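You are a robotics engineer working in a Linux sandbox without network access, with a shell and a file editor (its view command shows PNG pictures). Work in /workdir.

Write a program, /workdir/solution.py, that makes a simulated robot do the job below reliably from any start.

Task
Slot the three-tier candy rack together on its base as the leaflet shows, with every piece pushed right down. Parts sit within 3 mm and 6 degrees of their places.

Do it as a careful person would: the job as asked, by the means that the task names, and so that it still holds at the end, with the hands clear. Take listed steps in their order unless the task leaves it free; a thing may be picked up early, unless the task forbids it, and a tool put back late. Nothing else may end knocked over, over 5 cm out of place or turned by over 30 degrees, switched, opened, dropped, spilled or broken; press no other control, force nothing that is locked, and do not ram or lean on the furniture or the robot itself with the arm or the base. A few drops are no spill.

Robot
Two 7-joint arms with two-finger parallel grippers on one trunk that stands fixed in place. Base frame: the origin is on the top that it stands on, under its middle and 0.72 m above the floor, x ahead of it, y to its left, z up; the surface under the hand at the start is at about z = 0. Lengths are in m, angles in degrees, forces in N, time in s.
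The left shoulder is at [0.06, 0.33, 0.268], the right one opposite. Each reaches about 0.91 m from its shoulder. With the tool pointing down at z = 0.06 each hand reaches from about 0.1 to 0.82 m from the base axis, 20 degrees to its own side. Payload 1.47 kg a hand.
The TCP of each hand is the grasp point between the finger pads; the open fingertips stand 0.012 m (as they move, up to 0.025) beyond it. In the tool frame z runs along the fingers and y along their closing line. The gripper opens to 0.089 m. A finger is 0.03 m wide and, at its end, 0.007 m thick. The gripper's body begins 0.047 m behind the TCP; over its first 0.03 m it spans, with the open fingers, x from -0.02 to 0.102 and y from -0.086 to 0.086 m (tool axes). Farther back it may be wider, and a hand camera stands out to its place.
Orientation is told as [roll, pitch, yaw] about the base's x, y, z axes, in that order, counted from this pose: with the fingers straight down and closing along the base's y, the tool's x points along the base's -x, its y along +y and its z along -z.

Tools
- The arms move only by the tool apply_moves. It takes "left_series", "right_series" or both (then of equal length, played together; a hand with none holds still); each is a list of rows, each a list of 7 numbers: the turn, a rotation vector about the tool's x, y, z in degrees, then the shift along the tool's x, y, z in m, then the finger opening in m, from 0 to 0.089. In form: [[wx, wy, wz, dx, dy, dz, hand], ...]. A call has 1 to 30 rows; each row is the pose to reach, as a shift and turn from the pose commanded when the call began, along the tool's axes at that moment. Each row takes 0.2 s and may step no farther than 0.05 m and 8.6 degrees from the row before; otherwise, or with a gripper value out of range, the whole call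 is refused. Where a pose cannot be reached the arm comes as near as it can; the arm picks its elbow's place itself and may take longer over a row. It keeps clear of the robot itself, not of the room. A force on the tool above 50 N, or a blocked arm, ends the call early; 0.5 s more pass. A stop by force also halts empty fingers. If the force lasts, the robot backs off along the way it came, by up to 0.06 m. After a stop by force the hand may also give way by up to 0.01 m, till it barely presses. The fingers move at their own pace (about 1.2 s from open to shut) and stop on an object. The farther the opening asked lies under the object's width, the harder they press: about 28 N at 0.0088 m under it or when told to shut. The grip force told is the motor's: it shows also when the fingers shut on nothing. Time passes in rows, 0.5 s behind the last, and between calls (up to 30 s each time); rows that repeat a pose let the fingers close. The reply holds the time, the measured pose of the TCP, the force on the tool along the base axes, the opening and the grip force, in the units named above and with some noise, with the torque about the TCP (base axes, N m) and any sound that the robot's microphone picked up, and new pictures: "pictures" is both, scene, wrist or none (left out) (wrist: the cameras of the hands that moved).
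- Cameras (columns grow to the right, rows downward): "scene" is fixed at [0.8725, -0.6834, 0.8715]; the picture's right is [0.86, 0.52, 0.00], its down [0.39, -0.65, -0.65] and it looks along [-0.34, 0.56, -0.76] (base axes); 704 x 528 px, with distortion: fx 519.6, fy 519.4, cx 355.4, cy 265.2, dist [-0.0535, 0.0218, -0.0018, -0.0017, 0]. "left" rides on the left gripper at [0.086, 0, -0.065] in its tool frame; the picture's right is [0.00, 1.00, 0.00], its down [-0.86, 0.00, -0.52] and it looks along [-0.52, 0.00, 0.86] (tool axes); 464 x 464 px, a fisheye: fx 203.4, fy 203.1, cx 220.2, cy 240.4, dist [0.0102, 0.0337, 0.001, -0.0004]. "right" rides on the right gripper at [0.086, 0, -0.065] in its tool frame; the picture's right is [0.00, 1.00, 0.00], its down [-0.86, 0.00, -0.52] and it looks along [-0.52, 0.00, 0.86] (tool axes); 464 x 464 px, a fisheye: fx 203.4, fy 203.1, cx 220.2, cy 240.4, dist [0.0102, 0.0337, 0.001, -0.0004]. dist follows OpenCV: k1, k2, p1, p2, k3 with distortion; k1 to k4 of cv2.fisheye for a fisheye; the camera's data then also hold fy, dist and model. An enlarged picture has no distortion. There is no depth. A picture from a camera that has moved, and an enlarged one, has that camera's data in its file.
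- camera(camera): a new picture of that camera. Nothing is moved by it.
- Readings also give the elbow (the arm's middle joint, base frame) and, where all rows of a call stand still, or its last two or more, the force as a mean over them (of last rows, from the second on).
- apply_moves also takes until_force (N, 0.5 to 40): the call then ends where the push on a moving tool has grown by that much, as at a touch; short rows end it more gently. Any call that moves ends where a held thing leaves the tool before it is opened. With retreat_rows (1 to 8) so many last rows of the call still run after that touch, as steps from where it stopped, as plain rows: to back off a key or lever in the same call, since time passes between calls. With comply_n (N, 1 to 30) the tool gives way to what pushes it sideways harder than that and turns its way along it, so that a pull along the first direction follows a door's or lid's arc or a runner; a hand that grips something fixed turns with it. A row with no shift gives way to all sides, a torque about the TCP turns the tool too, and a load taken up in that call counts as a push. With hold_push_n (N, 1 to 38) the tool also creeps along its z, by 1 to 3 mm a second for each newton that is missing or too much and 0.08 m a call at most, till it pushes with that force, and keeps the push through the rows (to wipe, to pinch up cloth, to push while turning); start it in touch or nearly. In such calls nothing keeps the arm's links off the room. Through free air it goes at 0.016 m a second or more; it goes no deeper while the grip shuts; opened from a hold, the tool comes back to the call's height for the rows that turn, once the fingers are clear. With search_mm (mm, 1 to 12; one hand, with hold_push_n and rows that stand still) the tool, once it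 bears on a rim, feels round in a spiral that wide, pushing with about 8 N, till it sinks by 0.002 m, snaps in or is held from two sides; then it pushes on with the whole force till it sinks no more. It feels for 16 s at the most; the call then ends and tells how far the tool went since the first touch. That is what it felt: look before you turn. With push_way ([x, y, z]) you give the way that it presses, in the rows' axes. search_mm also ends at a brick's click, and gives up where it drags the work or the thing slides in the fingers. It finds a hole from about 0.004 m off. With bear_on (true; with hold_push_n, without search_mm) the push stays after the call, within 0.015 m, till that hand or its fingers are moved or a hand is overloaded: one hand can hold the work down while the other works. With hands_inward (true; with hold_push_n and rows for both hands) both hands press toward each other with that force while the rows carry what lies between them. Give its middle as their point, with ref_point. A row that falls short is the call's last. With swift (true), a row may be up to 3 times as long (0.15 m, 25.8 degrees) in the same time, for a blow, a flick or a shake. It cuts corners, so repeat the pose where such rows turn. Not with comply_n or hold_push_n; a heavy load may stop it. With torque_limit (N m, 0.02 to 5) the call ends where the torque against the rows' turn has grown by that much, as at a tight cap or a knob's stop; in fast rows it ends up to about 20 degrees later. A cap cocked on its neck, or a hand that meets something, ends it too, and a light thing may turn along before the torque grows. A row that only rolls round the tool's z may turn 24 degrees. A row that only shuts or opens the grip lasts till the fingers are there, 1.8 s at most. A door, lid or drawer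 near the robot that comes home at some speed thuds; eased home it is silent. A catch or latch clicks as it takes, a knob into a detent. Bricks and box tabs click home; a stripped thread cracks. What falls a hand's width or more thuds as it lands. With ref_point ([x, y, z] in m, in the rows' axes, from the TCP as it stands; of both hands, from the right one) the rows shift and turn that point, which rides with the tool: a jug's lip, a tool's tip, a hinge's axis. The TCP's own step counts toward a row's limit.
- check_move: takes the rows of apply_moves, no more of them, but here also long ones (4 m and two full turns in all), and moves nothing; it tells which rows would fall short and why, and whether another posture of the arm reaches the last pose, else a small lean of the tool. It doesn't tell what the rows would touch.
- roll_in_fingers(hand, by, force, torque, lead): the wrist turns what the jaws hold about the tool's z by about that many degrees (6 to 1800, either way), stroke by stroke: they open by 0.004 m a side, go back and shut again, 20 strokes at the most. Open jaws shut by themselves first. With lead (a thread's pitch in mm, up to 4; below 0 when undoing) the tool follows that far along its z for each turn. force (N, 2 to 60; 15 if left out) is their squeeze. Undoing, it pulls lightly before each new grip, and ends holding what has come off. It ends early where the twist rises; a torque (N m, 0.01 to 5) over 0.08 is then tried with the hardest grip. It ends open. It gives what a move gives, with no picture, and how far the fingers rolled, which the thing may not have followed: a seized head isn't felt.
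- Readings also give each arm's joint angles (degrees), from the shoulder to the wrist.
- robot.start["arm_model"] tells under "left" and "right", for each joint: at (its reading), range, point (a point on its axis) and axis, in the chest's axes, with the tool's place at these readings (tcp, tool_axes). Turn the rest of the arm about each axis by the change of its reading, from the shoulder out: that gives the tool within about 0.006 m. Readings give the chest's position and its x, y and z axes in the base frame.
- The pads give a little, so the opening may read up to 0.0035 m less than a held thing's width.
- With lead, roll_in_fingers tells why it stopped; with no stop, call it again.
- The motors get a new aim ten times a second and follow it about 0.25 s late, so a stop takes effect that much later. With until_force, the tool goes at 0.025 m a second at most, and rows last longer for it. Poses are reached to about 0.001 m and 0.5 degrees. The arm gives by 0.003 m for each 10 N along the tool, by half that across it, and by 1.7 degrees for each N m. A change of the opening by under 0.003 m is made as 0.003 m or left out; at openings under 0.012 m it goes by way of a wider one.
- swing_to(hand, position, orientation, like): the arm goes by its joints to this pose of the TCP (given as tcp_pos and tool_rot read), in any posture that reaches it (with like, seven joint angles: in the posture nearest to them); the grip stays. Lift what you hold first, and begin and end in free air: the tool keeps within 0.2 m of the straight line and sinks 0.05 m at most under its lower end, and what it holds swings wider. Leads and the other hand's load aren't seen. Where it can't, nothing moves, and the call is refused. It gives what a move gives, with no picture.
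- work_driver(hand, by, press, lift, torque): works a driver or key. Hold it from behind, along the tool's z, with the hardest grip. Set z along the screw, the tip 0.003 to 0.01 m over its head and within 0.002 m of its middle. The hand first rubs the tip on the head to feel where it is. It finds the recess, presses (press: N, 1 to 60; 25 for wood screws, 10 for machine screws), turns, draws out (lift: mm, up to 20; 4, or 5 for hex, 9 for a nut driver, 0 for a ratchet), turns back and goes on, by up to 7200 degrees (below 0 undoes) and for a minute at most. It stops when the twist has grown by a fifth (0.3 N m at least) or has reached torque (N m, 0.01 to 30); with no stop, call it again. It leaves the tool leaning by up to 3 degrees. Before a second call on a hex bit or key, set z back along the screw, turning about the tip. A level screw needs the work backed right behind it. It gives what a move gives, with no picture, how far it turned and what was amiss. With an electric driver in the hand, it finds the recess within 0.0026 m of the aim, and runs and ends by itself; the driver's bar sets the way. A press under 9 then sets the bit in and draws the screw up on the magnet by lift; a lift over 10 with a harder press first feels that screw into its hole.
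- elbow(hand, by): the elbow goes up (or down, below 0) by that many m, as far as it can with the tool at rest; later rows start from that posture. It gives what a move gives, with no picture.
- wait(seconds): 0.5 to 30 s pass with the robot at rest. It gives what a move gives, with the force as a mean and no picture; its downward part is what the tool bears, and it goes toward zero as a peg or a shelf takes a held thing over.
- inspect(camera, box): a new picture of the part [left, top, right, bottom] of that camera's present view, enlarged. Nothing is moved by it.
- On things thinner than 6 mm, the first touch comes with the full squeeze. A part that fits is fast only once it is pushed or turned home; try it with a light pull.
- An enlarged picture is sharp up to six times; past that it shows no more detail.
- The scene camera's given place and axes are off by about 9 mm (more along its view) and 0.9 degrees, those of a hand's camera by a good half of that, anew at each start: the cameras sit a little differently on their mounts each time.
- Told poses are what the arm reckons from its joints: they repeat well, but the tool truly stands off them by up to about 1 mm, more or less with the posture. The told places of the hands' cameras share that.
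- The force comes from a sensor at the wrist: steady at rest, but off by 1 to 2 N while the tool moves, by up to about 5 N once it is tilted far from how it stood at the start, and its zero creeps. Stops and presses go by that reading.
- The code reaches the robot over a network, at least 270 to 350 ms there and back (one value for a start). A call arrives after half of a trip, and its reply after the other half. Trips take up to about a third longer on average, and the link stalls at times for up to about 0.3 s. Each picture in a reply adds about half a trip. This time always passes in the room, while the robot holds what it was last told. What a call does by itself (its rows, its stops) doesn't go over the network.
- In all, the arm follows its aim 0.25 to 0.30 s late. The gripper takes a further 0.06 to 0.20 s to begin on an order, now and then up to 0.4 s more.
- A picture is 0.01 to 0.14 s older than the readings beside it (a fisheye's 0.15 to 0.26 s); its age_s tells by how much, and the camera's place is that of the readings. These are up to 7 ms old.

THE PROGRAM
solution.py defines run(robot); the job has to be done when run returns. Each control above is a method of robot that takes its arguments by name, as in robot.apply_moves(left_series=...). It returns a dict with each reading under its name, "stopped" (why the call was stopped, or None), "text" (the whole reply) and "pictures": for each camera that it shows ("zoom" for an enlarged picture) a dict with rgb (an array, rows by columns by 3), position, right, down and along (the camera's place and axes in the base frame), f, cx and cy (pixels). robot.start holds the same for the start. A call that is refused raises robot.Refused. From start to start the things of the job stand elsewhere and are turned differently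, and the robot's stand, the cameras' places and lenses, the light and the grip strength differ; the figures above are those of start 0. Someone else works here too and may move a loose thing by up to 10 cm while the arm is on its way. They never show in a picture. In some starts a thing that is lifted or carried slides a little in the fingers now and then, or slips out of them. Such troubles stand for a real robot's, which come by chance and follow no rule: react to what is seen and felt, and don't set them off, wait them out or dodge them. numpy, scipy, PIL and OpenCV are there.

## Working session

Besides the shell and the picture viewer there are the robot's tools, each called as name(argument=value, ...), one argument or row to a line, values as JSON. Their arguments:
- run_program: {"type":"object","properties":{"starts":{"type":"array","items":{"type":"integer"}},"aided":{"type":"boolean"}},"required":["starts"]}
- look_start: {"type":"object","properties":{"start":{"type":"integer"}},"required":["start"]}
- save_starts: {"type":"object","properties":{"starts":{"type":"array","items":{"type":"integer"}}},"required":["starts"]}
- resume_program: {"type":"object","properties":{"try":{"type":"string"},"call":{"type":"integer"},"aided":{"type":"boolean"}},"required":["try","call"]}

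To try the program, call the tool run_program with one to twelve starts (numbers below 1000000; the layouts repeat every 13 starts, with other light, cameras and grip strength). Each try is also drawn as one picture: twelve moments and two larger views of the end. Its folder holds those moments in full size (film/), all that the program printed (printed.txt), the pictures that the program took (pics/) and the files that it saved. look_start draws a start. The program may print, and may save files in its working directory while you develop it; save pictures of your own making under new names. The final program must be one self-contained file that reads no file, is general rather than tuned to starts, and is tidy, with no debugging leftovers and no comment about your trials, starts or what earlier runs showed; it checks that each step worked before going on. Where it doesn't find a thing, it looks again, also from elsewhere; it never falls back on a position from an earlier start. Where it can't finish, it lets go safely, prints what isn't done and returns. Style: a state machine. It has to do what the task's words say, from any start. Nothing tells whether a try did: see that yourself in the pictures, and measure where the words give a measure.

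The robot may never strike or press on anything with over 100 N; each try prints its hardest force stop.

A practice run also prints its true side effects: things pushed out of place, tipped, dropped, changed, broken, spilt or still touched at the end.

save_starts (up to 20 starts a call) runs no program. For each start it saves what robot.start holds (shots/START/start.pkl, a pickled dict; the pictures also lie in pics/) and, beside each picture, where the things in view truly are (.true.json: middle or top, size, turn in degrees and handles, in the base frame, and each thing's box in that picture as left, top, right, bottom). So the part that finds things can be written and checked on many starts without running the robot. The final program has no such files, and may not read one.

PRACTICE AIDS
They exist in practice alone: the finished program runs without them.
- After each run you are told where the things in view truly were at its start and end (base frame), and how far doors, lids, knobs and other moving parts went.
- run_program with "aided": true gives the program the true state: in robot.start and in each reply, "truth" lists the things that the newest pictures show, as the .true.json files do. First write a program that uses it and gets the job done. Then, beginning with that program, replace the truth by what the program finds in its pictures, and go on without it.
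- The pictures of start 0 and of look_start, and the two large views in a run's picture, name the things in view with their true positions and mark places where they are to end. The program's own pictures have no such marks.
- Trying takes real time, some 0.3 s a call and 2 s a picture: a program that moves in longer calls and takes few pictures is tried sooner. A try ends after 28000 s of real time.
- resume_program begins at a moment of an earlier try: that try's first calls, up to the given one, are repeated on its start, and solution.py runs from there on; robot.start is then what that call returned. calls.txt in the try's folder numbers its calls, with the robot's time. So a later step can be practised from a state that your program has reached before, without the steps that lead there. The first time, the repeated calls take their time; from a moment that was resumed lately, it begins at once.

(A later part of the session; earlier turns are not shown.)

```bash
cd /workdir/dev; ls; wc -l p*.py; cat build.sh; cat p2_vision.py
```

```text
build.sh
cal8.pkl
cases
dbg.py
dbg_run.py
dcases
e1.py
e2.py
e3.py
e4.py
e5.py
e6.py
e7.py
ed.py
kin0.py
leaf_true.pkl
lib0.py
lib1.py
mkcases.py
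mkd.py
old
p1_model.py
p2_vision.py
p3_arm.py
p4_kit.py
p5_job.py
replay.py
t1.py
t10.py
t11.py
t12.py
t13.py
t14.py
t15.py
t16.py
t17.py
t18.py
t2.py
t20.py
t21.py
t22.py
t23.py
t24.py
t25.py
t26.py
t27.py
t28.py
t29.py
t3.py
t30.py
t31.py
t32.py
t33.py
t34.py
t35.py
t36.py
t37.py
t38.py
t39.py
t4.py
t40.py
t41.py
t42.py
t43.py
t44.py
t45.py
t45old.py
t46.py
t47.py
t48.py
t49.py
t5.py
t50.py
t51.py
t52.py
t53.py
t54.py
t55.py
t56.py
t57.py
t58.py
t59.py
t6.py
t60.py
t61.py
t62.py
t63.py
t64.py
t7.py
t8.py
t9.py
v18
v22
v24
vis0.py
x1.py
x2.py
x3.py
x4.py
x5.py
x6.py
   370 p1_model.py
   458 p2_vision.py
   244 p3_arm.py
   164 p4_kit.py
   787 p5_job.py
  2023 total
#!/bin/bash
cd /workdir/dev
P="p1_model.py p2_vision.py p3_arm.py p4_kit.py p5_job.py"
if [ "$1" = final ]; then cat $P > ../solution.py; else cat $P dbg_run.py $1 > ../solution.py; fi
python -c "import ast;ast.parse(open('/workdir/solution.py').read())" && wc -l ../solution.py


# ---------------------------------------------------------------- pictures and outline fitting

DARK_LEVEL = 0.03
STATIONS = np.linspace(0.08, 0.92, 7)


def pixel_grid(image):
    return np.dstack(np.indices(image.shape[:2])[::-1]).astype(np.float32)


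def edge_tensor(image, thin=False):
    """The colour gradient's structure tensor (xx, xy, yy), alike for faint and strong edges; `thin` keeps their crests only."""
    level = np.log(image + DARK_LEVEL) / 2
    gx, gy = (cv2.Sobel(level, cv2.CV_32F, *order, scale=1 / 8) for order in ((1, 0), (0, 1)))
    xx, xy, yy = (gx * gx).mean(2), (gx * gy).mean(2), (gy * gy).mean(2)
    power = xx + yy
    gain = 1 / (power + 0.03 ** 2)
    if thin:
        angle = np.arctan2(2 * xy, xx - yy) / 2
        across = np.dstack([np.cos(angle), np.sin(angle)])
        beside = np.maximum(*(cv2.remap(power, pixel_grid(image) + step, None, cv2.INTER_LINEAR) for step in (across, -across)))
        gain = 2.5 * (power >= beside) / (power + 0.02 ** 2)
    return (np.dstack([xx, xy, yy]) * gain[..., None]).astype(np.float32)


class View:
    """One picture with its lens; `told` is the camera's pose as the robot reckons it."""

    def __init__(self, picture):
        self.data = picture
        self.image = cv2.GaussianBlur((picture["rgb"].astype(np.float32) / 255) ** 2, (0, 0), 0.6)
        self.told = np.eye(4)
        axes = np.array([picture["right"], picture["down"], picture["along"]]).T
        self.told[:3, :3] = Rotation.from_matrix(axes).as_matrix()
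        self.told[:3, 3] = picture["position"]
        self.pose = self.told
        self.hiders, self.slopes, self.tensor, self.old_edges = [], {}, edge_tensor(self.image), 0
        self.novel = self.changed = np.ones((*self.image.shape[:2], 1), np.float32)

    def project(self, points):
        """Pixels of points that are given in the camera's frame."""
        data = self.data
        x, y, z = np.moveaxis(points, -1, 0)
        if data.get("model") == "fisheye":
            k = data["dist"]
            radius = np.hypot(x, y) + 1e-12
            angle = np.minimum(np.arctan2(radius, z), 1.6)
            a2 = angle * angle
            scale = angle * (1 + a2 * (k[0] + a2 * (k[1] + a2 * (k[2] + a2 * k[3])))) / radius
            x, y = x * scale, y * scale
        else:
            z = np.maximum(z, 1e-4)
            x, y = np.clip(x / z, -3, 3), np.clip(y / z, -3, 3)
            if data.get("model") == "radial":
                k = data["dist"]
                r2 = x * x + y * y
                gain = 1 + r2 * (k[0] + r2 * (k[1] + r2 * k[4]))
                x, y = (x * gain + 2 * k[2] * x * y + k[3] * (r2 + 2 * x * x),
                        y * gain + k[2] * (r2 + 2 * y * y) + 2 * k[3] * x * y)
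        return np.stack([data["f"] * x + data["cx"], data.get("fy", data["f"]) * y + data["cy"]], -1)

    def inside(self, pixels, margin=4):
        height, width = self.image.shape[:2]
        x, y = np.moveaxis(pixels, -1, 0)
        good = (x > margin) & (y > margin) & (x < width - 1 - margin) & (y < height - 1 - margin)
        if self.data.get("model") == "fisheye":
            good &= np.hypot(x - self.data["cx"], y - self.data["cy"]) < 0.515 * width - margin
        return good

    def sample(self, pixels, image=None):
        image = self.image if image is None else image
        flat = np.asarray(pixels, np.float32).reshape(-1, 2)
        padded = np.resize(flat, (-(-len(flat) // 1024) * 1024, 2)).reshape(-1, 1024, 2)
        values = cv2.remap(image, padded, None, cv2.INTER_LINEAR, borderMode=cv2.BORDER_REPLICATE)
        return values.reshape(padded.size // 2, -1)[:len(flat)].reshape(*pixels.shape[:-1], -1)

    def slope_field(self, blur):
        """The edges' tensor, spread over `blur` pixels."""
        if blur not in self.slopes:
            self.slopes[blur] = cv2.GaussianBlur(self.tensor, (0, 0), blur)
        return self.slopes[blur]

    def agreement(self, pixels, ways, blur):
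        """How well the picture has edges at these pixels that run these ways, from -1 to 1."""
        xx, xy, yy = np.moveaxis(self.sample(pixels, self.slope_field(blur)), -1, 0)
        wx, wy = np.moveaxis(ways, -1, 0)
        return ((xx - yy) * (wy * wy - wx * wx) - 4 * xy * wx * wy) / (wx * wx + wy * wy + 1e-12) * self.inside(pixels)

    def pixels_of(self, points):
        """Pixels of points that are given in the jig's frame."""
        return self.project(carry(inverse(self.pose), points))

    def rays(self, pixels):
        """The lines of sight through pixels of an enlarged picture, in the camera's frame, one metre deep."""
        level = (pixels - [self.data["cx"], self.data["cy"]]) / self.data["f"]
        return np.concatenate([level, np.ones_like(level[..., :1])], -1)

    def compare(self, earlier, unknown):
        """Mark where the picture differs from an earlier one from the same place; that says nothing behind `unknown` solids."""
        points = carry(inverse(earlier.told) @ self.told, 0.4 * self.rays(pixel_grid(self.image)))
        before = earlier.sample(earlier.project(points))
        new, old = (np.log(image + DARK_LEVEL) / 2 for image in (self.image, before))
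        old += np.median(new - old, axis=(0, 1))
        near = np.ones((3, 3))
        difference = np.maximum(new - cv2.dilate(old, near), cv2.erode(old, near) - new).max(2)
        changed = (cv2.blur(np.maximum(difference, 0), (3, 3)) > 0.02).astype(np.uint8)
        self.old_edges = edge_tensor(before, thin=True)
        for solid in unknown:
            outline = cv2.convexHull(self.pixels_of(corners_of([solid])).astype(np.int32))
            cv2.fillConvexPoly(changed, outline, 1)
            cv2.fillConvexPoly(self.old_edges, outline, (0, 0, 0))
        self.changed = cv2.dilate(changed, np.ones((7, 7)))[..., None].astype(np.float32)

    def ignore(self, things, solids):
        """Blank out the edges and the print of known things, a list of (shape, pose), for the search after unknown ones."""
        known = np.zeros(self.image.shape[:2], np.uint8)
        for shape, pose in things:
            sighting = Sighting(self, shape, lambda x: inverse(self.pose) @ pose, solids)
            sighting.choose(None)
            sighting.search(3)
            for pixel, along in zip([*sighting.pixels, *sighting.target], 2 * [*sighting.along]):
                cv2.line(known, *np.round([pixel - 2 * along, pixel + 2 * along]).astype(int).tolist(), 1, 4)
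            spots = carry(pose, shape.printed)
            spots = carry(inverse(self.pose), spots[~hidden(self.pose[:3, 3], spots, solids)])
            for pixel, depth in zip(self.project(spots), spots[:, 2]):
                if depth > 0.05:
                    cv2.circle(known, np.round(pixel).astype(int).tolist(), int(0.007 / depth * self.data["f"]) + 1, 1, -1)
        self.novel = 1 - known[..., None].astype(np.float32)
        self.tensor, self.slopes = self.novel * self.changed * (edge_tensor(self.image, thin=True) - self.old_edges), {}


def hidden(eye, points, hiders, slack=0.3 * MM):
    """Which points lie behind one of the hiders, a list of (pose, boxes), as seen from the eye."""
    blocked = np.zeros(len(points), bool)
    for pose, boxes in hiders:
        back = inverse(pose)
        origin = carry(back, eye)
        rays = carry(back, points) - origin
        rays[np.abs(rays) < 1e-9] = 1e-9
        a = (boxes[:, None, 0] + slack - origin) / rays
        b = (boxes[:, None, 1] - slack - origin) / rays
        enter, leave = np.minimum(a, b).max(2), np.maximum(a, b).min(2)
        blocked |= ((enter < leave) & (leave > 0) & (enter < 0.995)).any(0)
    return blocked


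class Sighting:
    """The edge points of a shape that one view should show, and where the picture really has them.

    `place(x)` gives the shape's pose in the camera's frame for the unknowns x.
    """

    def __init__(self, view, shape, place, others=()):
        self.view, self.shape, self.place = view, shape, place
        to_camera = inverse(view.pose)
        self.hiders = [(to_camera @ pose, boxes) for pose, boxes in list(others) + view.hiders]

    def choose(self, x):
        shape, view, pose = self.shape, self.view, self.place(x)
        points = carry(pose, shape.points)
        rays = points / np.linalg.norm(points, axis=1)[:, None]
        facing_a = -np.sum(rays * (shape.normal_a @ pose[:3, :3].T), 1)
        facing_b = -np.sum(rays * (shape.normal_b @ pose[:3, :3].T), 1)
        pixels = view.project(points)
        along = view.project(points + MM * shape.ways @ pose[:3, :3].T) - pixels
        scale = np.linalg.norm(along, axis=1)
        good = np.where(shape.rounded, facing_a * facing_b < 0, np.maximum(facing_a, facing_b) > 0.12)
        good &= view.inside(pixels) & (scale > 0.2) & (points[:, 2] > 0.005)
        index = np.flatnonzero(good)
        index = index[~hidden(np.zeros(3), points[index], self.hiders + shape.at(pose))]
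        self.index, self.points, self.pixels = index, shape.points[index], pixels[index]
        self.along = along[index] / scale[index, None]
        self.across = self.along[:, ::-1] * [1, -1]
        dark = view.project(points[index] + MM * shape.dark[index] @ pose[:3, :3].T) - self.pixels
        self.darker = np.sign(np.round(np.sum(dark * self.across, 1), 6))
        self.share = np.clip(scale[index] * 1.5, 0.3, 1)
        self.novel, self.changed = (mask[(*np.round(self.pixels[:, ::-1]).astype(int).T, 0)] for mask in (view.novel, view.changed))

    def search(self, reach):
        """Find the edge nearest to each point, up to `reach` pixels across it."""
        count = len(self.points)
        self.weight, self.target = np.zeros(count), self.pixels
        if not count:
            return
        steps = np.arange(-reach - 1.5, reach + 1.51, 0.5)
        line = self.pixels[:, None] + steps[:, None] * self.across[:, None]
        profile = sum(self.view.sample(line + s * self.along[:, None]) for s in (-1, 0, 1)) / 3
        slope = profile[:, 2:] - profile[:, :-2]
        strength = np.where(self.darker[:, None] != 0, np.maximum(-self.darker[:, None] * slope.mean(2), 0),
                            np.sqrt((slope ** 2).mean(2)))
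        before, middle, after = strength[:, :-2], strength[:, 1:-1], strength[:, 2:]
        offsets = steps[2:-2]
        contrast = middle / (profile[:, 2:-2].mean(2) + DARK_LEVEL) / 2
        merit = np.where((middle >= before) & (middle > after), np.sqrt(contrast), 0) * np.exp(-(offsets / reach) ** 2)
        rows, best = np.arange(count), merit.argmax(1)
        a, b, c = before[rows, best], middle[rows, best], after[rows, best]
        offset = offsets[best] + 0.25 * np.clip((c - a) / np.maximum(2 * b - a - c, 1e-9), -1, 1)
        self.target = self.pixels + offset[:, None] * self.across
        self.weight = (merit[rows, best] > 0) * np.clip((contrast[rows, best] - 0.008) / 0.04, 0, 1) * self.share

    def misses(self, x):
        return np.sum((self.view.project(carry(self.place(x), self.points)) - self.target) * self.across, 1)

    def confirmed(self, x):
        return (self.changed * self.weight > 0.15 * self.share) & (np.abs(self.misses(x)) < 0.8)

    def scores(self, candidates, blur):
        """How well the picture's edges agree with the outline for each candidate of the unknowns."""
        if not len(self.points):
            return np.zeros(len(candidates))
        pick = slice(None, None, 1 + len(self.points) * len(candidates) // 500000)
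        poses = np.array([self.place(x) for x in candidates])
        pixels = self.view.project(self.points[pick] @ poses[:, :3, :3].transpose(0, 2, 1) + poses[:, None, :3, 3])
        return self.view.agreement(pixels, self.along[pick], blur) @ self.share[pick] * pick.step


def fit(sightings, x, spread, reaches=(4, 2.5, 1.5, 1.5), prior=None):
    """Adjust the unknowns until the outlines lie on the picture's edges; returns them and their errors.

    `spread` tells how far each unknown may plausibly be from `prior`; those with none stay as they are.
    """
    x, spread = np.array(x, float), np.array(spread, float)
    prior = x.copy() if prior is None else np.array(prior, float)
    free = np.flatnonzero(spread > 0)
    for reach in reaches:
        for sighting in sightings:
            sighting.choose(x)
            sighting.search(reach)
        trust = np.concatenate([s.weight for s in sightings])
        for _ in range(3):
            misses = np.concatenate([s.misses(x) for s in sightings])
            slopes = np.array([np.concatenate([s.misses(x + 0.01 * np.eye(len(x))[i]) for s in sightings]) - misses
                               for i in free]).T / 0.01
            weight = trust / (1 + (misses / (0.25 * reach)) ** 2) ** 2 / 0.7 ** 2
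            normal = slopes.T @ (slopes * weight[:, None]) + np.diag(spread[free] ** -2)
            x[free] -= np.linalg.solve(normal, slopes.T @ (weight * misses) + (x - prior)[free] / spread[free] ** 2)
    errors = np.zeros(len(x))
    errors[free] = np.sqrt(np.diag(np.linalg.inv(normal)))
    return x, errors


def grid(x, spans):
    """All combinations of steps round x; `spans` maps an unknown's index to (range, step)."""
    axes = [np.arange(-round(span / step), round(span / step) + 1) * step for span, step in spans.values()]
    candidates = np.tile(np.array(x, float), (int(np.prod([len(a) for a in axes])), 1))
    candidates[:, list(spans)] += np.stack(np.meshgrid(*axes, indexing="ij"), -1).reshape(len(candidates), -1)
    return candidates


def best_of(sightings, candidates, blur):
    total = np.zeros(len(candidates))
    for sighting in sightings:
        sighting.choose(candidates[len(candidates) // 2])
        total += sighting.scores(candidates, blur)
    return candidates[total.argmax()]


def support(sightings, x):
    """The part of the expected outline that the pictures confirm."""
    return float(sum(s.confirmed(x) @ s.share for s in sightings) / max(sum(s.share.sum() for s in sightings), 1e-9))


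def plan_view(view, centre, half, cell):
    """Edge fields of the picture as laid onto the level plane through `centre`: two for lines, two for slopes."""
    steps = np.arange(-half, half + 1) * cell
    plane = np.dstack([*np.meshgrid(steps, steps), np.zeros((len(steps), len(steps)))]) + centre
    points = carry(inverse(view.pose), plane)
    pixels = view.project(points)
    seen = cv2.erode((view.inside(pixels) & (points[..., 2] > 0)).astype(np.uint8), np.ones((3, 3)))
    level = np.log(view.sample(pixels) + DARK_LEVEL) / 2
    gx, gy = (cv2.Sobel(level, cv2.CV_32F, *order, scale=1 / 8) for order in ((1, 0), (0, 1)))
    xx, xy, yy = (gx * gx).mean(2), (gx * gy).mean(2), (gy * gy).mean(2)
    power = xx + yy + 0.015 ** 2
    root = np.sqrt(xx + yy + 0.06 ** 2)
    return [field * seen for field in ((xx - yy) / power, 2 * xy / power, gx.mean(2) / root, gy.mean(2) / root)]


def scan(view, shape, pose, reach, turns, count=4, cell=2 * MM):
    """The likeliest poses of a shape that has been shifted by up to `reach` and turned by one of `turns`."""
    rotation, centre = pose[:3, :3], pose[:3, 3]
    upward = np.maximum(shape.normal_a @ rotation[2], shape.normal_b @ rotation[2]) > 0.95
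    keep = upward & (np.abs(shape.ways @ rotation[2]) < 0.2)
    points, ways, dark = (v[keep] @ rotation.T for v in (shape.points, shape.ways, shape.dark))
    radius = int(np.hypot(points[:, 0], points[:, 1]).max() / cell) + 3
    half = int(reach / cell) + radius
    levels = np.round(points[:, 2] / (4 * MM))
    fields = {level: plan_view(view, centre + EZ * points[levels == level, 2].mean(), half, cell)
              for level in np.unique(levels)}
    peaks = []
    for turn in turns:
        spin = frame(yaw=turn)[:3, :3]
        column, row = np.round((points @ spin.T)[:, :2] / cell).astype(int).T + radius
        (wx, wy), (dx, dy) = (ways @ spin.T).T[:2], (dark @ spin.T).T[:2]
        plain = ~dark.any(1)
        weights = [plain * (wy * wy - wx * wx), plain * -2 * wx * wy, -2 * dx, -2 * dy]
        total = 0
        for level, level_fields in fields.items():
            for field, weight in zip(level_fields, weights):
                kernel = np.zeros((2 * radius + 1, 2 * radius + 1), np.float32)
                np.add.at(kernel, (row, column), weight * (levels == level))
                if kernel.any():
                    total = total + cv2.filter2D(field, -1, kernel)[radius:-radius, radius:-radius]
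        total = cv2.GaussianBlur(total, (0, 0), 0.8)
        rows, columns = np.nonzero(total == cv2.dilate(total, np.ones((11, 11))))
        for i in np.argsort(-total[rows, columns])[:count]:
            peaks.append((total[rows[i], columns[i]], turn, (np.array([columns[i], rows[i]]) - half + radius) * cell))
    best = []
    for _, turn, shift in sorted(peaks, key=lambda peak: -peak[0]):
        if all(np.linalg.norm(shift - other) > 0.02 or abs(wrap(turn - other_turn)) > 15 for other_turn, other in best):
            best.append((turn, shift))
    return [frame(centre + [*shift, 0], turn) @ frame(-centre) @ pose for turn, shift in best[:count]]


class Match:
    """A shape fitted to some views, starting from a pose.

    `spread` is in mm and degrees along the shape's own axes; `spans` asks for a grid search beforehand.
    `evidence` weighs the confirmed against the missing outline, leaving out the edges of known things.
    """

    def __init__(self, views, shape, pose, spread, others=(), spans=None, reaches=(4, 2.5, 1.5, 1.5)):
        self.sightings = [Sighting(view, shape, lambda x, view=view: inverse(view.pose) @ pose @ nudge(x), others)
                          for view in views]
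        start = best_of(self.sightings, grid(np.zeros(6), spans), 1.0) if spans else np.zeros(6)
        self.change, self.errors = fit(self.sightings, start, spread, reaches)
        self.shape, self.pose = shape, pose @ nudge(self.change)
        self.seen = max(len(s.points) for s in self.sightings) / len(shape.points)
        self.support = support(self.sightings, self.change)
        self.evidence = sum((3 * s.confirmed(self.change) - 2) @ (s.share * s.novel) for s in self.sightings) / len(shape.points)
        confirmed = np.concatenate([s.confirmed(self.change)[s.darker != 0] for s in self.sightings])
        self.slots = confirmed.mean() if len(confirmed) else 0.0


def hand_eye(views, guess):
    """The camera's mount and the base's pose that explain several views of the base, and how well they do."""
    close = views[1:-1]
    seen = [Match([view], BASE, guess, (10, 10, 15, 0.5, 0.5, 2), spans={0: (21, 3), 1: (21, 3), 2: (20, 5)}).pose
            for view in close]
    slopes = np.vstack([np.hstack([-view.pose[:3, :3], guess[:3, :3]]) for view in close])
    offsets = np.concatenate([pose[:3, 3] - guess[:3, 3] for pose in seen]) / MM
    shifts = np.linalg.solve(slopes.T @ slopes + np.diag([0.1] * 3 + [0.001] * 3), slopes.T @ offsets)
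    turn = np.mean([wrap(heading(pose) - heading(guess)) for pose in seen])
    sightings = [Sighting(view, BASE, lambda x, view=view: inverse(view.pose @ nudge(x[:6])) @ guess @ nudge(x[6:]))
                 for view in views]
    x, _ = fit(sightings, np.r_[shifts[:3], 0, 0, 0, shifts[3:], 0, 0, turn],
               (6, 6, 6, 0.7, 0.7, 0.7, 15, 15, 20, 0.1, 0.1, 3), (6, 4, 2.5, 1.5, 1.5), np.zeros(12))
    return support(sightings, x), CAMERA_MOUNT @ nudge(x[:6]), guess @ nudge(x[6:])


def segments(view, longest):
    """The ends of the clearest unexplained straight edges in a picture, in brightness or in colour."""
    red, green, blue = np.moveaxis(np.sqrt(view.image), -1, 0)
    detector = cv2.createLineSegmentDetector(quant=1.0)
    found = [detector.detect(np.clip(255 * level, 0, 255).astype(np.uint8))[0]
             for level in (green, 0.2 + 1.5 * (red - blue) / (red + blue + 0.2))]
    ends = np.vstack([np.zeros((0, 4))] + [part.reshape(-1, 4) for part in found if part is not None]).reshape(-1, 2, 2)
    spans = ends[:, 1:] - ends[:, :1]
    lengths = np.linalg.norm(spans[:, 0], axis=1)
    clarity = view.agreement(ends[:, :1] + STATIONS[:, None] * spans, spans, 1.5).mean(1)
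    merit = clarity * lengths * (lengths < longest)
    return ends[np.argsort(-merit)[:min(140, np.sum(merit > 0.5))]]


def edges_in_space(views, centre, depth, longest, known):
    """Straight edges off the known solids that several undistorted views agree on, the clearest first."""
    found = []
    for view in views:
        distance = np.linalg.norm(centre - view.pose[:3, 3])
        ranges, step = np.linspace(max(0.85 * distance - depth, 0.05), distance + depth, 200, retstep=True)
        first, last = np.nonzero(np.abs(ranges - ranges[:, None]) < 0.85 * longest)
        for start, end in segments(view, longest / (0.6 * distance) * view.data["f"]):
            line = start + np.r_[0, STATIONS, 1][:, None] * (end - start)
            points = carry(view.pose, view.rays(line)[:, None] * ranges[:, None])
            within = (points[..., 2] > (TABLE_Z - 4) * MM) & (np.linalg.norm(points - centre, axis=2) < 1.2 * depth + longest / 2)
            i, j = (index[within[0, first] & within[-1, last]] for index in (first, last))
            lengths = np.linalg.norm(points[0, i] - points[-1, j], axis=1)
            keep = (lengths < longest) & (np.abs(i - j) * step < 0.85 * lengths)
            i, j, lengths = i[keep], j[keep], lengths[keep]
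            if not len(i):
                continue
            picks = np.round((1 / ((1 - STATIONS) / ranges[i, None] + STATIONS / ranges[j, None]) - ranges[0]) / step).astype(int)
            votes = []
            for other in views:
                if other is not view:
                    seen = other.pixels_of(points)
                    field = other.sample(seen, other.slope_field(1.5)) * other.inside(seen)[..., None]
                    xx, xy, yy = field[np.arange(1, len(line) - 1), picks].mean(1).T
                    wx, wy = (seen[-1, j] - seen[0, i]).T
                    votes.append(((xx - yy) * (wy * wy - wx * wx) - 4 * xy * wx * wy) / (wx * wx + wy * wy + 1e-12))
            votes = np.sort(votes, axis=0)[:-1].mean(0)
            best = votes.argmax()
            a, b = points[0, i[best]], points[-1, j[best]]
            if distances(np.linspace(a, b, 3), known).max() > 2.5 * MM:
                found.append((votes[best] * np.sqrt(lengths[best]), a, b))
    return [edge[1:] for edge in sorted(found, key=lambda edge: -edge[0])]


def outline_scores(views, shape, poses, blur):
    """How much of the shape's outline the views show for each of many poses."""
    pick = np.flatnonzero(~shape.rounded)
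    pick = pick[::1 + len(pick) // 60]
    total = 0
    for view in views:
        placed = (inverse(view.pose) @ poses).astype(np.float32)
        turn, origin = placed[:, :3, :3].transpose(0, 2, 1), placed[:, None, :3, 3]
        points = shape.points[pick].astype(np.float32) @ turn + origin
        sight = (origin @ placed[:, :3, :3])[:, 0]
        facing = [sight @ normals[pick].T + np.sum(shape.points[pick] * normals[pick], 1) < 0
                  for normals in (shape.normal_a, shape.normal_b)]
        pixels = view.project(points)
        ways = view.project(points + (MM * shape.ways[pick]).astype(np.float32) @ turn) - pixels
        extent = (facing[0] | facing[1]) * np.linalg.norm(ways, axis=2) * points[..., 2] / (MM * view.data["f"])
        total = total + np.sum((np.minimum(view.agreement(pixels, ways, blur), 0.6 / blur) - 0.2 / blur ** 2) * extent, 1)
    return total


def buried(shape, pose, known):
    """Whether most of the shape's outline lies in or on the known solids."""
    return np.mean(distances(carry(pose, shape.points[::8]), known) < MM) > 0.55


def likely_poses(views, shape, centre, depth, known, count=28):
    """Poses of a shape anyhow in space: each clear edge is tried as each of its long edges, rolled all round."""
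    rolls = np.array([frame(yaw=angle) for angle in range(0, 360, 5)])
    hint = np.array([0.31, 0.57, 0.76])
    ranked = []
    for a, b in edges_in_space(views, centre, depth, shape.lines[0][0] + 0.015, known)[:60]:
        poses = np.array([pointing(seen, b - a, hint) @ rolls @ inverse(pointing(own, q - p, hint))
                          for length, *ends in shape.lines if length + 0.015 > np.linalg.norm(b - a)
                          for p, q in (ends, ends[::-1]) for seen, own in ((a, p), (b, q))])
        above = (poses[..., 2, :3] @ shape.points[::20].T).min(2) + poses[..., 2, 3] > (TABLE_Z - 8) * MM
        scores = np.full(above.shape, -np.inf)
        scores[above] = outline_scores(views, shape, poses[above], 2.0) if above.any() else []
        ranked += [poses[k, scores[k].argmax()] for k in np.argsort(-scores.max(1))[:10] if above[k].any()]
    if not ranked:
        return []
    poses, middle, dice = np.array(ranked), frame(shape.middle), np.random.default_rng(0)
    for blur, size, crowd in ((2.0, 3.0, 150), (2.0, 2.0, 100), (2.0, 2.0, 80), (1.5, 1.5, 60),
                              (1.5, 1.0, 50), (1.0, 1.0, 40), (1.0, 0.6, 30), (1.0, 0.4, 30)):
        steps = dice.normal(size=(40, 6)) * np.repeat([size, size * MM / shape.radius / DEG], 3)
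        trials = poses[:, None] @ np.array([middle @ nudge(step) @ inverse(middle) for step in [np.zeros(6), *steps]])
        scores = outline_scores(views, shape, trials.reshape(-1, 4, 4), blur).reshape(len(poses), -1)
        poses = trials[np.arange(len(poses)), scores.argmax(1)][np.argsort(-scores.max(1))]
        places = (poses @ middle)[:, :3, 3]
        better_nearby = np.tril(np.linalg.norm(places[:, None] - places, axis=2) < 0.03, -1).sum(1)
        poses = poses[better_nearby < crowd][:4 * crowd]
    best = []
    for pose in poses:
        if len(best) < count and not buried(shape, pose, known) and all(misfit(shape, pose, other) > 1.5 * MM for other in best):
            best.append(pose)
    return best


def misfit(shape, a, b):
    """The mean distance between the shape's outlines at two poses, whichever way round it lies."""
    return cKDTree(carry(a, shape.points)).query(carry(b, shape.points[::4]))[0].mean()
```

```bash
cd /workdir/dev; cat p1_model.py
```

```text
"""Slot the three-tier candy rack together on its base.

Every piece is found with the wrist cameras by fitting its outline to the picture, gripped, measured
again in the hand over its place, lowered with a compliant, force-limited push and checked afterwards.

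Jig frame: origin in the middle of the base's top, x towards the rack's front, y to the left, z up.
"""
import collections
import contextlib
import functools
import itertools

import cv2
import numpy as np
from scipy.spatial import cKDTree
from scipy.spatial.transform import Rotation

MM = 1e-3
DEG = np.pi / 180
EX, EY, EZ = np.eye(3)


# ---------------------------------------------------------------- poses

def frame(position=(0, 0, 0), yaw=0.0, pitch=0.0, roll=0.0):
    """A 4 x 4 pose from a position and angles in degrees."""
    pose = np.eye(4)
    pose[:3, :3] = Rotation.from_euler("xyz", [roll, pitch, yaw], degrees=True).as_matrix()
    pose[:3, 3] = position
    return pose


def nudge(six):
    """A pose from a shift in mm and a rotation vector in degrees."""
    pose = np.eye(4)
    pose[:3, :3] = cv2.Rodrigues(np.asarray(six[3:6], float) * DEG)[0]
    pose[:3, 3] = np.asarray(six[:3]) * MM
    return pose


def as_nudge(pose):
    return np.r_[pose[:3, 3] / MM, Rotation.from_matrix(pose[:3, :3]).as_rotvec(degrees=True)]


def inverse(pose):
    back = np.eye(4)
    back[:3, :3] = pose[:3, :3].T
    back[:3, 3] = -pose[:3, :3].T @ pose[:3, 3]
    return back


def carry(pose, points):
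    return np.asarray(points) @ pose[:3, :3].T + pose[:3, 3]


def moved(pose, x=0.0, y=0.0, z=0.0):
    """The pose shifted along the axes of the frame that it is given in."""
    return frame((x, y, z)) @ pose


def at_height(pose, height):
    return moved(pose, z=height - pose[2, 3])


def heading(pose):
    return np.degrees(np.arctan2(pose[1, 0], pose[0, 0]))


def wrap(angle):
    return (angle + 180) % 360 - 180


def unit(vector):
    return np.asarray(vector, float) / np.linalg.norm(vector)


def pointing(position, z_axis, x_hint):
    """The pose with this z axis whose x axis comes nearest to the hint."""
    pose, y_axis = frame(position), unit(np.cross(z_axis, x_hint))
    pose[:3, :3] = np.transpose([np.cross(y_axis, unit(z_axis)), y_axis, unit(z_axis)])
    return pose


def between(a, b, part):
    """The pose that lies this part of the way from a to b, with the origin on the straight line."""
    return a @ nudge(part * as_nudge(inverse(a) @ b))


def advanced(pose, distance):
    """The pose shifted along its own z axis."""
    return moved(pose, *pose[:3, 2] * distance)


def spot(x, y, z, yaw=0.0):
    """A level pose from millimetres."""
    return frame(np.array([x, y, z]) * MM, yaw)


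POINTING_DOWN = frame(pitch=180)
HALF_TURN = frame(yaw=180)
CAMERA_MOUNT = frame((0.086, 0, -0.065), yaw=90, roll=-31.15)


def tool(position, yaw, pitch=0.0):
    """The pose of a tool that points down, in the angles that the robot tells."""
    return frame(position, yaw, pitch) @ POINTING_DOWN


# ---------------------------------------------------------------- solids: lists of (pose, boxes)

def boxes_of(*extents):
    """Boxes as lowest and highest corners, from their ranges in x, y and z in mm."""
    return np.sort(np.array(extents, float), axis=2).transpose(0, 2, 1) * MM


def corners_of(solids):
    picks = np.array(list(itertools.product((0, 1), repeat=3)))
    return np.vstack([carry(pose, boxes[:, picks, [0, 1, 2]].reshape(-1, 3)) for pose, boxes in solids])


def clearance(solids, others):
    """A lower bound of the distance between two lists of solids; negative where they overlap."""
    def unpack(group):
        return (np.vstack([carry(pose, boxes.mean(1)) for pose, boxes in group]),
                np.vstack([(boxes[:, 1] - boxes[:, 0])[:, :, None] / 2 * pose[:3, :3].T for pose, boxes in group]))

    if not others:
        return np.inf
    (middle_a, a), (middle_b, b) = unpack(solids), unpack(others)
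    a, b = np.broadcast_arrays(a[:, None], b[None])
    halves = np.concatenate([a, b], 2)
    axes = np.concatenate([halves, np.cross(a[:, :, :, None], b[:, :, None]).reshape(*a.shape[:2], 9, 3) + 1e-12], 2)
    axes /= np.linalg.norm(axes, axis=3, keepdims=True)
    apart = np.abs(np.einsum("abki,abi->abk", axes, middle_b[None] - middle_a[:, None]))
    return float((apart - np.abs(axes @ halves.swapaxes(2, 3)).sum(3)).max(2).min())


def distances(points, solids):
    """How far each point is from the nearest of the solids."""
    gaps = [np.abs(carry(inverse(pose), points) - boxes.mean(1)[:, None]) - np.diff(boxes, axis=1) / 2 for pose, boxes in solids]
    return np.linalg.norm(np.maximum(np.vstack(gaps), 0), axis=2).min(0)


def fingertip(gap):
    """How far the fingertips stand beyond the TCP at this opening."""
    return 0.0245 - 0.013 * ((gap - 0.017) / 0.072) ** 2


def hand_solids(pose, gap):
    """The camera (first), the gripper's body, the wrist and the fingers."""
    half, tip = gap / 2 / MM, fingertip(gap) / MM
    extents = [((74, 110), (-14, 14), (-101, -66)), ((36, 80), (-6, 6), (-128, -92)),
               ((-23, 29), (-51, 51), (-85, -47)), ((-33, 36), (-51, 51), (-160, -85)),
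               ((-56, -33), (-17, 17), (-122, -81)), ((-40, 40), (-40, 40), (-295, -160))]
    for x, inner, outer, back, front in ((16, half, half + 7.7, tip - 41, tip), (8.5, half, half + 14, tip - 41, tip - 8),
                                         (14, half, half + 18, -50, tip - 41), (6.5, half, half + 33, -60, tip - 49),
                                         (6.5, half, 54 + 0.76 * half, -90, tip - 61)):
        extents += [((-x, x), (sign * inner, sign * outer), (back, front)) for sign in (1, -1)]
    return [(pose, boxes_of(*extents))]


# ---------------------------------------------------------------- shapes (mm)

class Shape:
    """Points along the visible edges of a thing, and boxes that fill it; `flips` leave it looking much the same."""

    def __init__(self, name, *flips):
        self.name, self.flips = name, [np.eye(4), *flips]
        self.rows, self.lines, self.extents, self.slanted = [], [], [], []
        self.printed = np.zeros((0, 3))

    def edge(self, start, end, normal_a, normal_b, dark_side=(0, 0, 0), spacing=3.0):
        """A straight edge between two faces with these normals."""
        start, end = np.array(start, float), np.array(end, float)
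        length = np.linalg.norm(end - start)
        margin = min(1.5, 0.3 * length)
        count = int(round((length - 2 * margin) / spacing)) + 1
        way = (end - start) / length
        self.lines.append((length * MM, start * MM, end * MM))
        for s in np.linspace(margin, length - margin, count) if count > 1 else [length / 2]:
            self.rows.append([(start + s * way) * MM, way, unit(normal_a), unit(normal_b), dark_side])

    def box(self, x, y, z):
        self.extents.append((x, y, z))

    def rim(self, middle, length, width, slot=False):
        """The edges of a level rectangle: the top of a block, or the mouth of a dark slot."""
        for out, along, a, b in ((EX, EY, length, width), (-EX, EY, length, width),
                                 (EY, EX, width, length), (-EY, EX, width, length)):
            self.edge(middle + (out * a - along * b) / 2, middle + (out * a + along * b) / 2, EZ,
                      -out if slot else out, -out * slot, 1.5 if slot else 4.0)

    def block(self, x, y, z):
        self.rim(np.array([np.mean(x), np.mean(y), max(z)]), np.ptp(x), np.ptp(y))
        self.box(x, y, z)

    def plate(self, outline, thickness, spacing=3.0):
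        """An upright board from its outline in x and z, counter-clockwise; None skips a stretch."""
        corners = [None if c is None else np.array([c[0], 0.0, c[1]]) for c in outline]
        half = EY * thickness / 2
        for before, a, b in zip(corners[-1:] + corners, corners, corners[1:] + corners[:1]):
            if a is None or b is None:
                continue
            out = np.cross(EY, unit(b - a))
            if before is not None and np.cross(EY, a - before) @ (b - a) < 0:
                self.edge(a - half, a + half, np.cross(EY, a - before), out, spacing=0.8)
            for sign in (1, -1):
                self.edge(a + sign * half, b + sign * half, sign * EY, out, spacing=spacing)

    def tab(self, x, width, thickness, root, tip, chamfer=(2.0, 3.8)):
        """A tongue with a chamfered end."""
        up = EZ * np.sign(tip - root)
        neck = tip - chamfer[1] * up[2]
        for out, along, a, b in ((EX, EY, width, thickness), (-EX, EY, width, thickness),
                                 (EY, EX, thickness, width), (-EY, EX, thickness, width)):
            slope = out * chamfer[1] + up * chamfer[0]
            low = np.array([x, 0, neck]) + out * a / 2
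            high = np.array([x, 0, tip]) + out * (a / 2 - chamfer[0])
            self.edge(low - along * b / 2, low + along * b / 2, out, slope, spacing=2.0)
            self.edge(high - along * (b / 2 - chamfer[0]), high + along * (b / 2 - chamfer[0]), up, slope, spacing=2.0)
        for sx, sy in itertools.product((1, -1), repeat=2):
            corner = np.array([x + sx * width / 2, sy * thickness / 2, 0])
            self.edge(corner + EZ * root, corner + EZ * neck, sx * EX, sy * EY, spacing=2.0)
        self.box((x - width / 2, x + width / 2), (-thickness / 2, thickness / 2), (root, neck))

    def done(self):
        self.points, self.ways, self.normal_a, self.normal_b, self.dark = np.array(self.rows, float).transpose(1, 0, 2)
        self.rounded = np.sum(self.normal_a * self.normal_b, 1) > 0.95
        self.lines = sorted(self.lines, key=lambda line: -line[0])
        self.lines = [line for line in self.lines[:12] if line[0] > 0.15 * self.lines[0][0]]
        self.middle = (self.points.min(0) + self.points.max(0)) / 2
        self.radius = np.linalg.norm(self.points - self.middle, axis=1).max()
        self.parts = [(np.eye(4), boxes_of(*self.extents))] + self.slanted
        return self

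    def at(self, pose):
        """The solids of this shape at a pose."""
        return [(pose @ part, boxes) for part, boxes in self.parts]


TABLE_Z = -29.0
BOARD_Z = -15.0
BOARD_X = 165.0
SIDE_Y = 100.0
FEET_X = (-50.0, 65.0)
FOOT_DEPTH = 14.0
TIER_X = (62.0, 0.0, -62.0)
TIER_Z = (50.0, 75.0, 100.0)
TAB_HEIGHT = 24.0
SHELF_THICKNESS = 9.0
NOTCH_X = (93.0, 31.0, -31.0, -93.0)
NOTCH_Z = (12.4, 37.4, 62.4, 87.4)
NOTCH_DEPTH = 12.0
LIP_HEIGHT = 75.0
HEADER_HEIGHT = 112.0
LANE_Y = 33.3
DIVIDER_TAB = 8.0
HOLDER_Y = (208.0, 254.0, 300.0, 346.0, 392.0)
LEAFLET_THICKNESS = 3.0


def jig_shape():
    """The board with its comb, rails, divider holder and fences, on the table."""
    shape = Shape("jig")
    shape.block((-BOARD_X, BOARD_X), (-440, 440), (TABLE_Z, BOARD_Z))
    shape.block((-156, -104), (185, 415), (BOARD_Z, -5))
    for y in HOLDER_Y:
        shape.rim(np.array([-130, y, -5]), 24.6, 6.6, slot=True)
    for sign in (1, -1):
        shape.block((-147, 147), (-300 + 21 * sign, -300 + 39 * sign), (BOARD_Z, 17))
        shape.block((-78, 150), (300 + 69 * sign, 300 + 81 * sign), (BOARD_Z, -5))
        shape.block((111 * sign, 119 * sign), (-85, 85), (BOARD_Z, -4))
        shape.block((-65, 65), (126 * sign, 134 * sign), (BOARD_Z, -4))
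    shape.box((-900, 900), (-900, 900), (TABLE_Z - 500, TABLE_Z))
    return shape.done()


def base_shape(outline):
    shape = Shape("base")
    (shape.block if outline else shape.box)((-110, 110), (-125, 125), (BOARD_Z, 0))
    for x, y in itertools.product(FEET_X, (-SIDE_Y, SIDE_Y)):
        shape.rim(np.array([x, y, 0]), 30.6, 9.6, slot=True)
    return shape.done()


def shelf_shape(name, lanes):
    shape = Shape(name)
    shape.block((-120, 120), (-27.5, 27.5), (-SHELF_THICKNESS, 0))
    for sign in (1, -1):
        shape.rim(EX * sign * (SIDE_Y + 0.2), 10, 30.6, slot=True)
    for x in lanes:
        shape.rim(EX * x, 6.6, 24.6, slot=True)
    return shape.done()


def side_shape():
    shape = Shape("side")
    outline = [(108, 0), (108, 24.6), (98.3, 24.6), (96.3, 21.1), (96.3, NOTCH_Z[0]), (89.7, NOTCH_Z[0])]
    for x, z, notch in zip(TIER_X, TIER_Z, NOTCH_Z[1:]):
        outline += [(x + 27.7, z - 3.5), (x + 25.7, z), (x + 15, z), None, (x - 15, z), (x - 25.7, z),
                    (x - 27.7, z - 3.5), (x - 27.7, notch), (x - 34.3, notch)]
        shape.box((x - 27.7, x + 27.7), (-4.5, 4.5), (0, z - 1))
        shape.box((x - 34.3, x - 27.7), (-4.5, 4.5), (0, notch))
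        shape.tab(x, 30, 9, z, z + TAB_HEIGHT)
    outline += [(-96.3, 108.5), (-98.3, 112), (-108, 112), (-108, 0)]
    for x in FEET_X:
        outline += [(x - 15, 0), None, (x + 15, 0)]
        shape.tab(x, 30, 9, 0, -FOOT_DEPTH - 0.3)
    shape.plate(outline, 9)
    shape.box((96.3, 108), (-4.5, 4.5), (0, 23))
    shape.box((89.7, 96.3), (-4.5, 4.5), (0, NOTCH_Z[0]))
    shape.box((-108, -96.3), (-4.5, 4.5), (0, 111))
    return shape.done()


def rounded_top(half_length, height, radius):
    arc = [(half_length - radius + radius * np.cos(a), height - radius + radius * np.sin(a))
           for a in np.linspace(0, np.pi / 2, 7)]
    return arc + [(-x, z) for x, z in arc[::-1]]


def panel_shape(name, height):
    shape = Shape(name, frame(height * MM * EZ, roll=180))
    outline = [(120, 0)] + rounded_top(120, height - 0.1, 8.8) + [(-120, 0)]
    for x in (-SIDE_Y, SIDE_Y):
        outline += [(x - 7, 0), (x - 5, 2.3), (x - 5, NOTCH_DEPTH), (x + 5, NOTCH_DEPTH), (x + 5, 2.3), (x + 7, 0)]
    shape.plate(outline, 5.7)
    shape.box((-120, 120), (-2.9, 2.9), (NOTCH_DEPTH, height - 7))
    shape.box((-113, 113), (-2.9, 2.9), (NOTCH_DEPTH, height))
    shape.box((-94, 94), (-2.9, 2.9), (0, NOTCH_DEPTH))
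    return shape.done()


def divider_shape():
    shape = Shape("divider", frame(26.3 * MM * EZ, roll=180))
    shape.plate([(26, 0.3)] + rounded_top(26, 26, 8) + [(-26, 0.3), (-12, 0.3), None, (12, 0.3)], 5.7, spacing=1.5)
    shape.tab(0, 24, 5.7, 0, -DIVIDER_TAB, (1.5, 2.3))
    shape.box((-26, 26), (-2.9, 2.9), (0.3, 20))
    shape.box((-20, 20), (-2.9, 2.9), (0.3, 26))
    return shape.done()


def leaflet_shape():
    """The leaflet's card stand, from the middle of its printed face: a foot slopes back from its lower edge."""
    shape = Shape("leaflet", HALF_TURN, POINTING_DOWN, HALF_TURN @ POINTING_DOWN)
    shape.plate([(210, -152.5), (210, 152.5), (-210, 152.5), (-210, -152.5)], LEAFLET_THICKNESS, spacing=8)
    shape.box((-210, 210), (-LEAFLET_THICKNESS / 2, LEAFLET_THICKNESS / 2), (-152.5, 152.5))
    shape.printed = np.array([*itertools.product(range(-204, 205, 8), [-LEAFLET_THICKNESS / 2], range(-144, 145, 8))]) * MM
    fold, foot = -152.5 * EZ, frame(-152.5 * MM * EZ, roll=29.7)
    back, normal = foot[:3, 1], foot[:3, 2]
    shape.slanted.append((foot, boxes_of(((-209, 209), (3, 192), (-1, 1)))))
    shape.edge(fold + 193 * back - 210 * EX, fold + 193 * back + 210 * EX, normal, -normal, spacing=8)
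    for side in (1, -1):
        shape.edge(fold + side * 210 * EX, fold + side * 210 * EX + 193 * back, normal, -normal, spacing=8)
        shape.edge(fold + side * 126 * EX + 234 * EZ, fold + side * 126 * EX + 184 * back, EX, -EX, spacing=8)
        for z in range(-130, 80, 20):
            shape.box((side * 125, side * 127), (0, np.interp(z, (-143, -61, 72), (0, 150, 0))), (z - 10, z + 10))
    return shape.done()


JIG = jig_shape()
BASE = base_shape(outline=True)
BASE_SLOTS = base_shape(outline=False)
SIDE = side_shape()
SHELF = shelf_shape("two-slot shelf", (-LANE_Y, LANE_Y))
TOP_SHELF = shelf_shape("one-slot shelf", (0,))
LIP = panel_shape("lip", LIP_HEIGHT)
HEADER = panel_shape("header", HEADER_HEIGHT)
DIVIDER = divider_shape()
LEAFLET = leaflet_shape()
```

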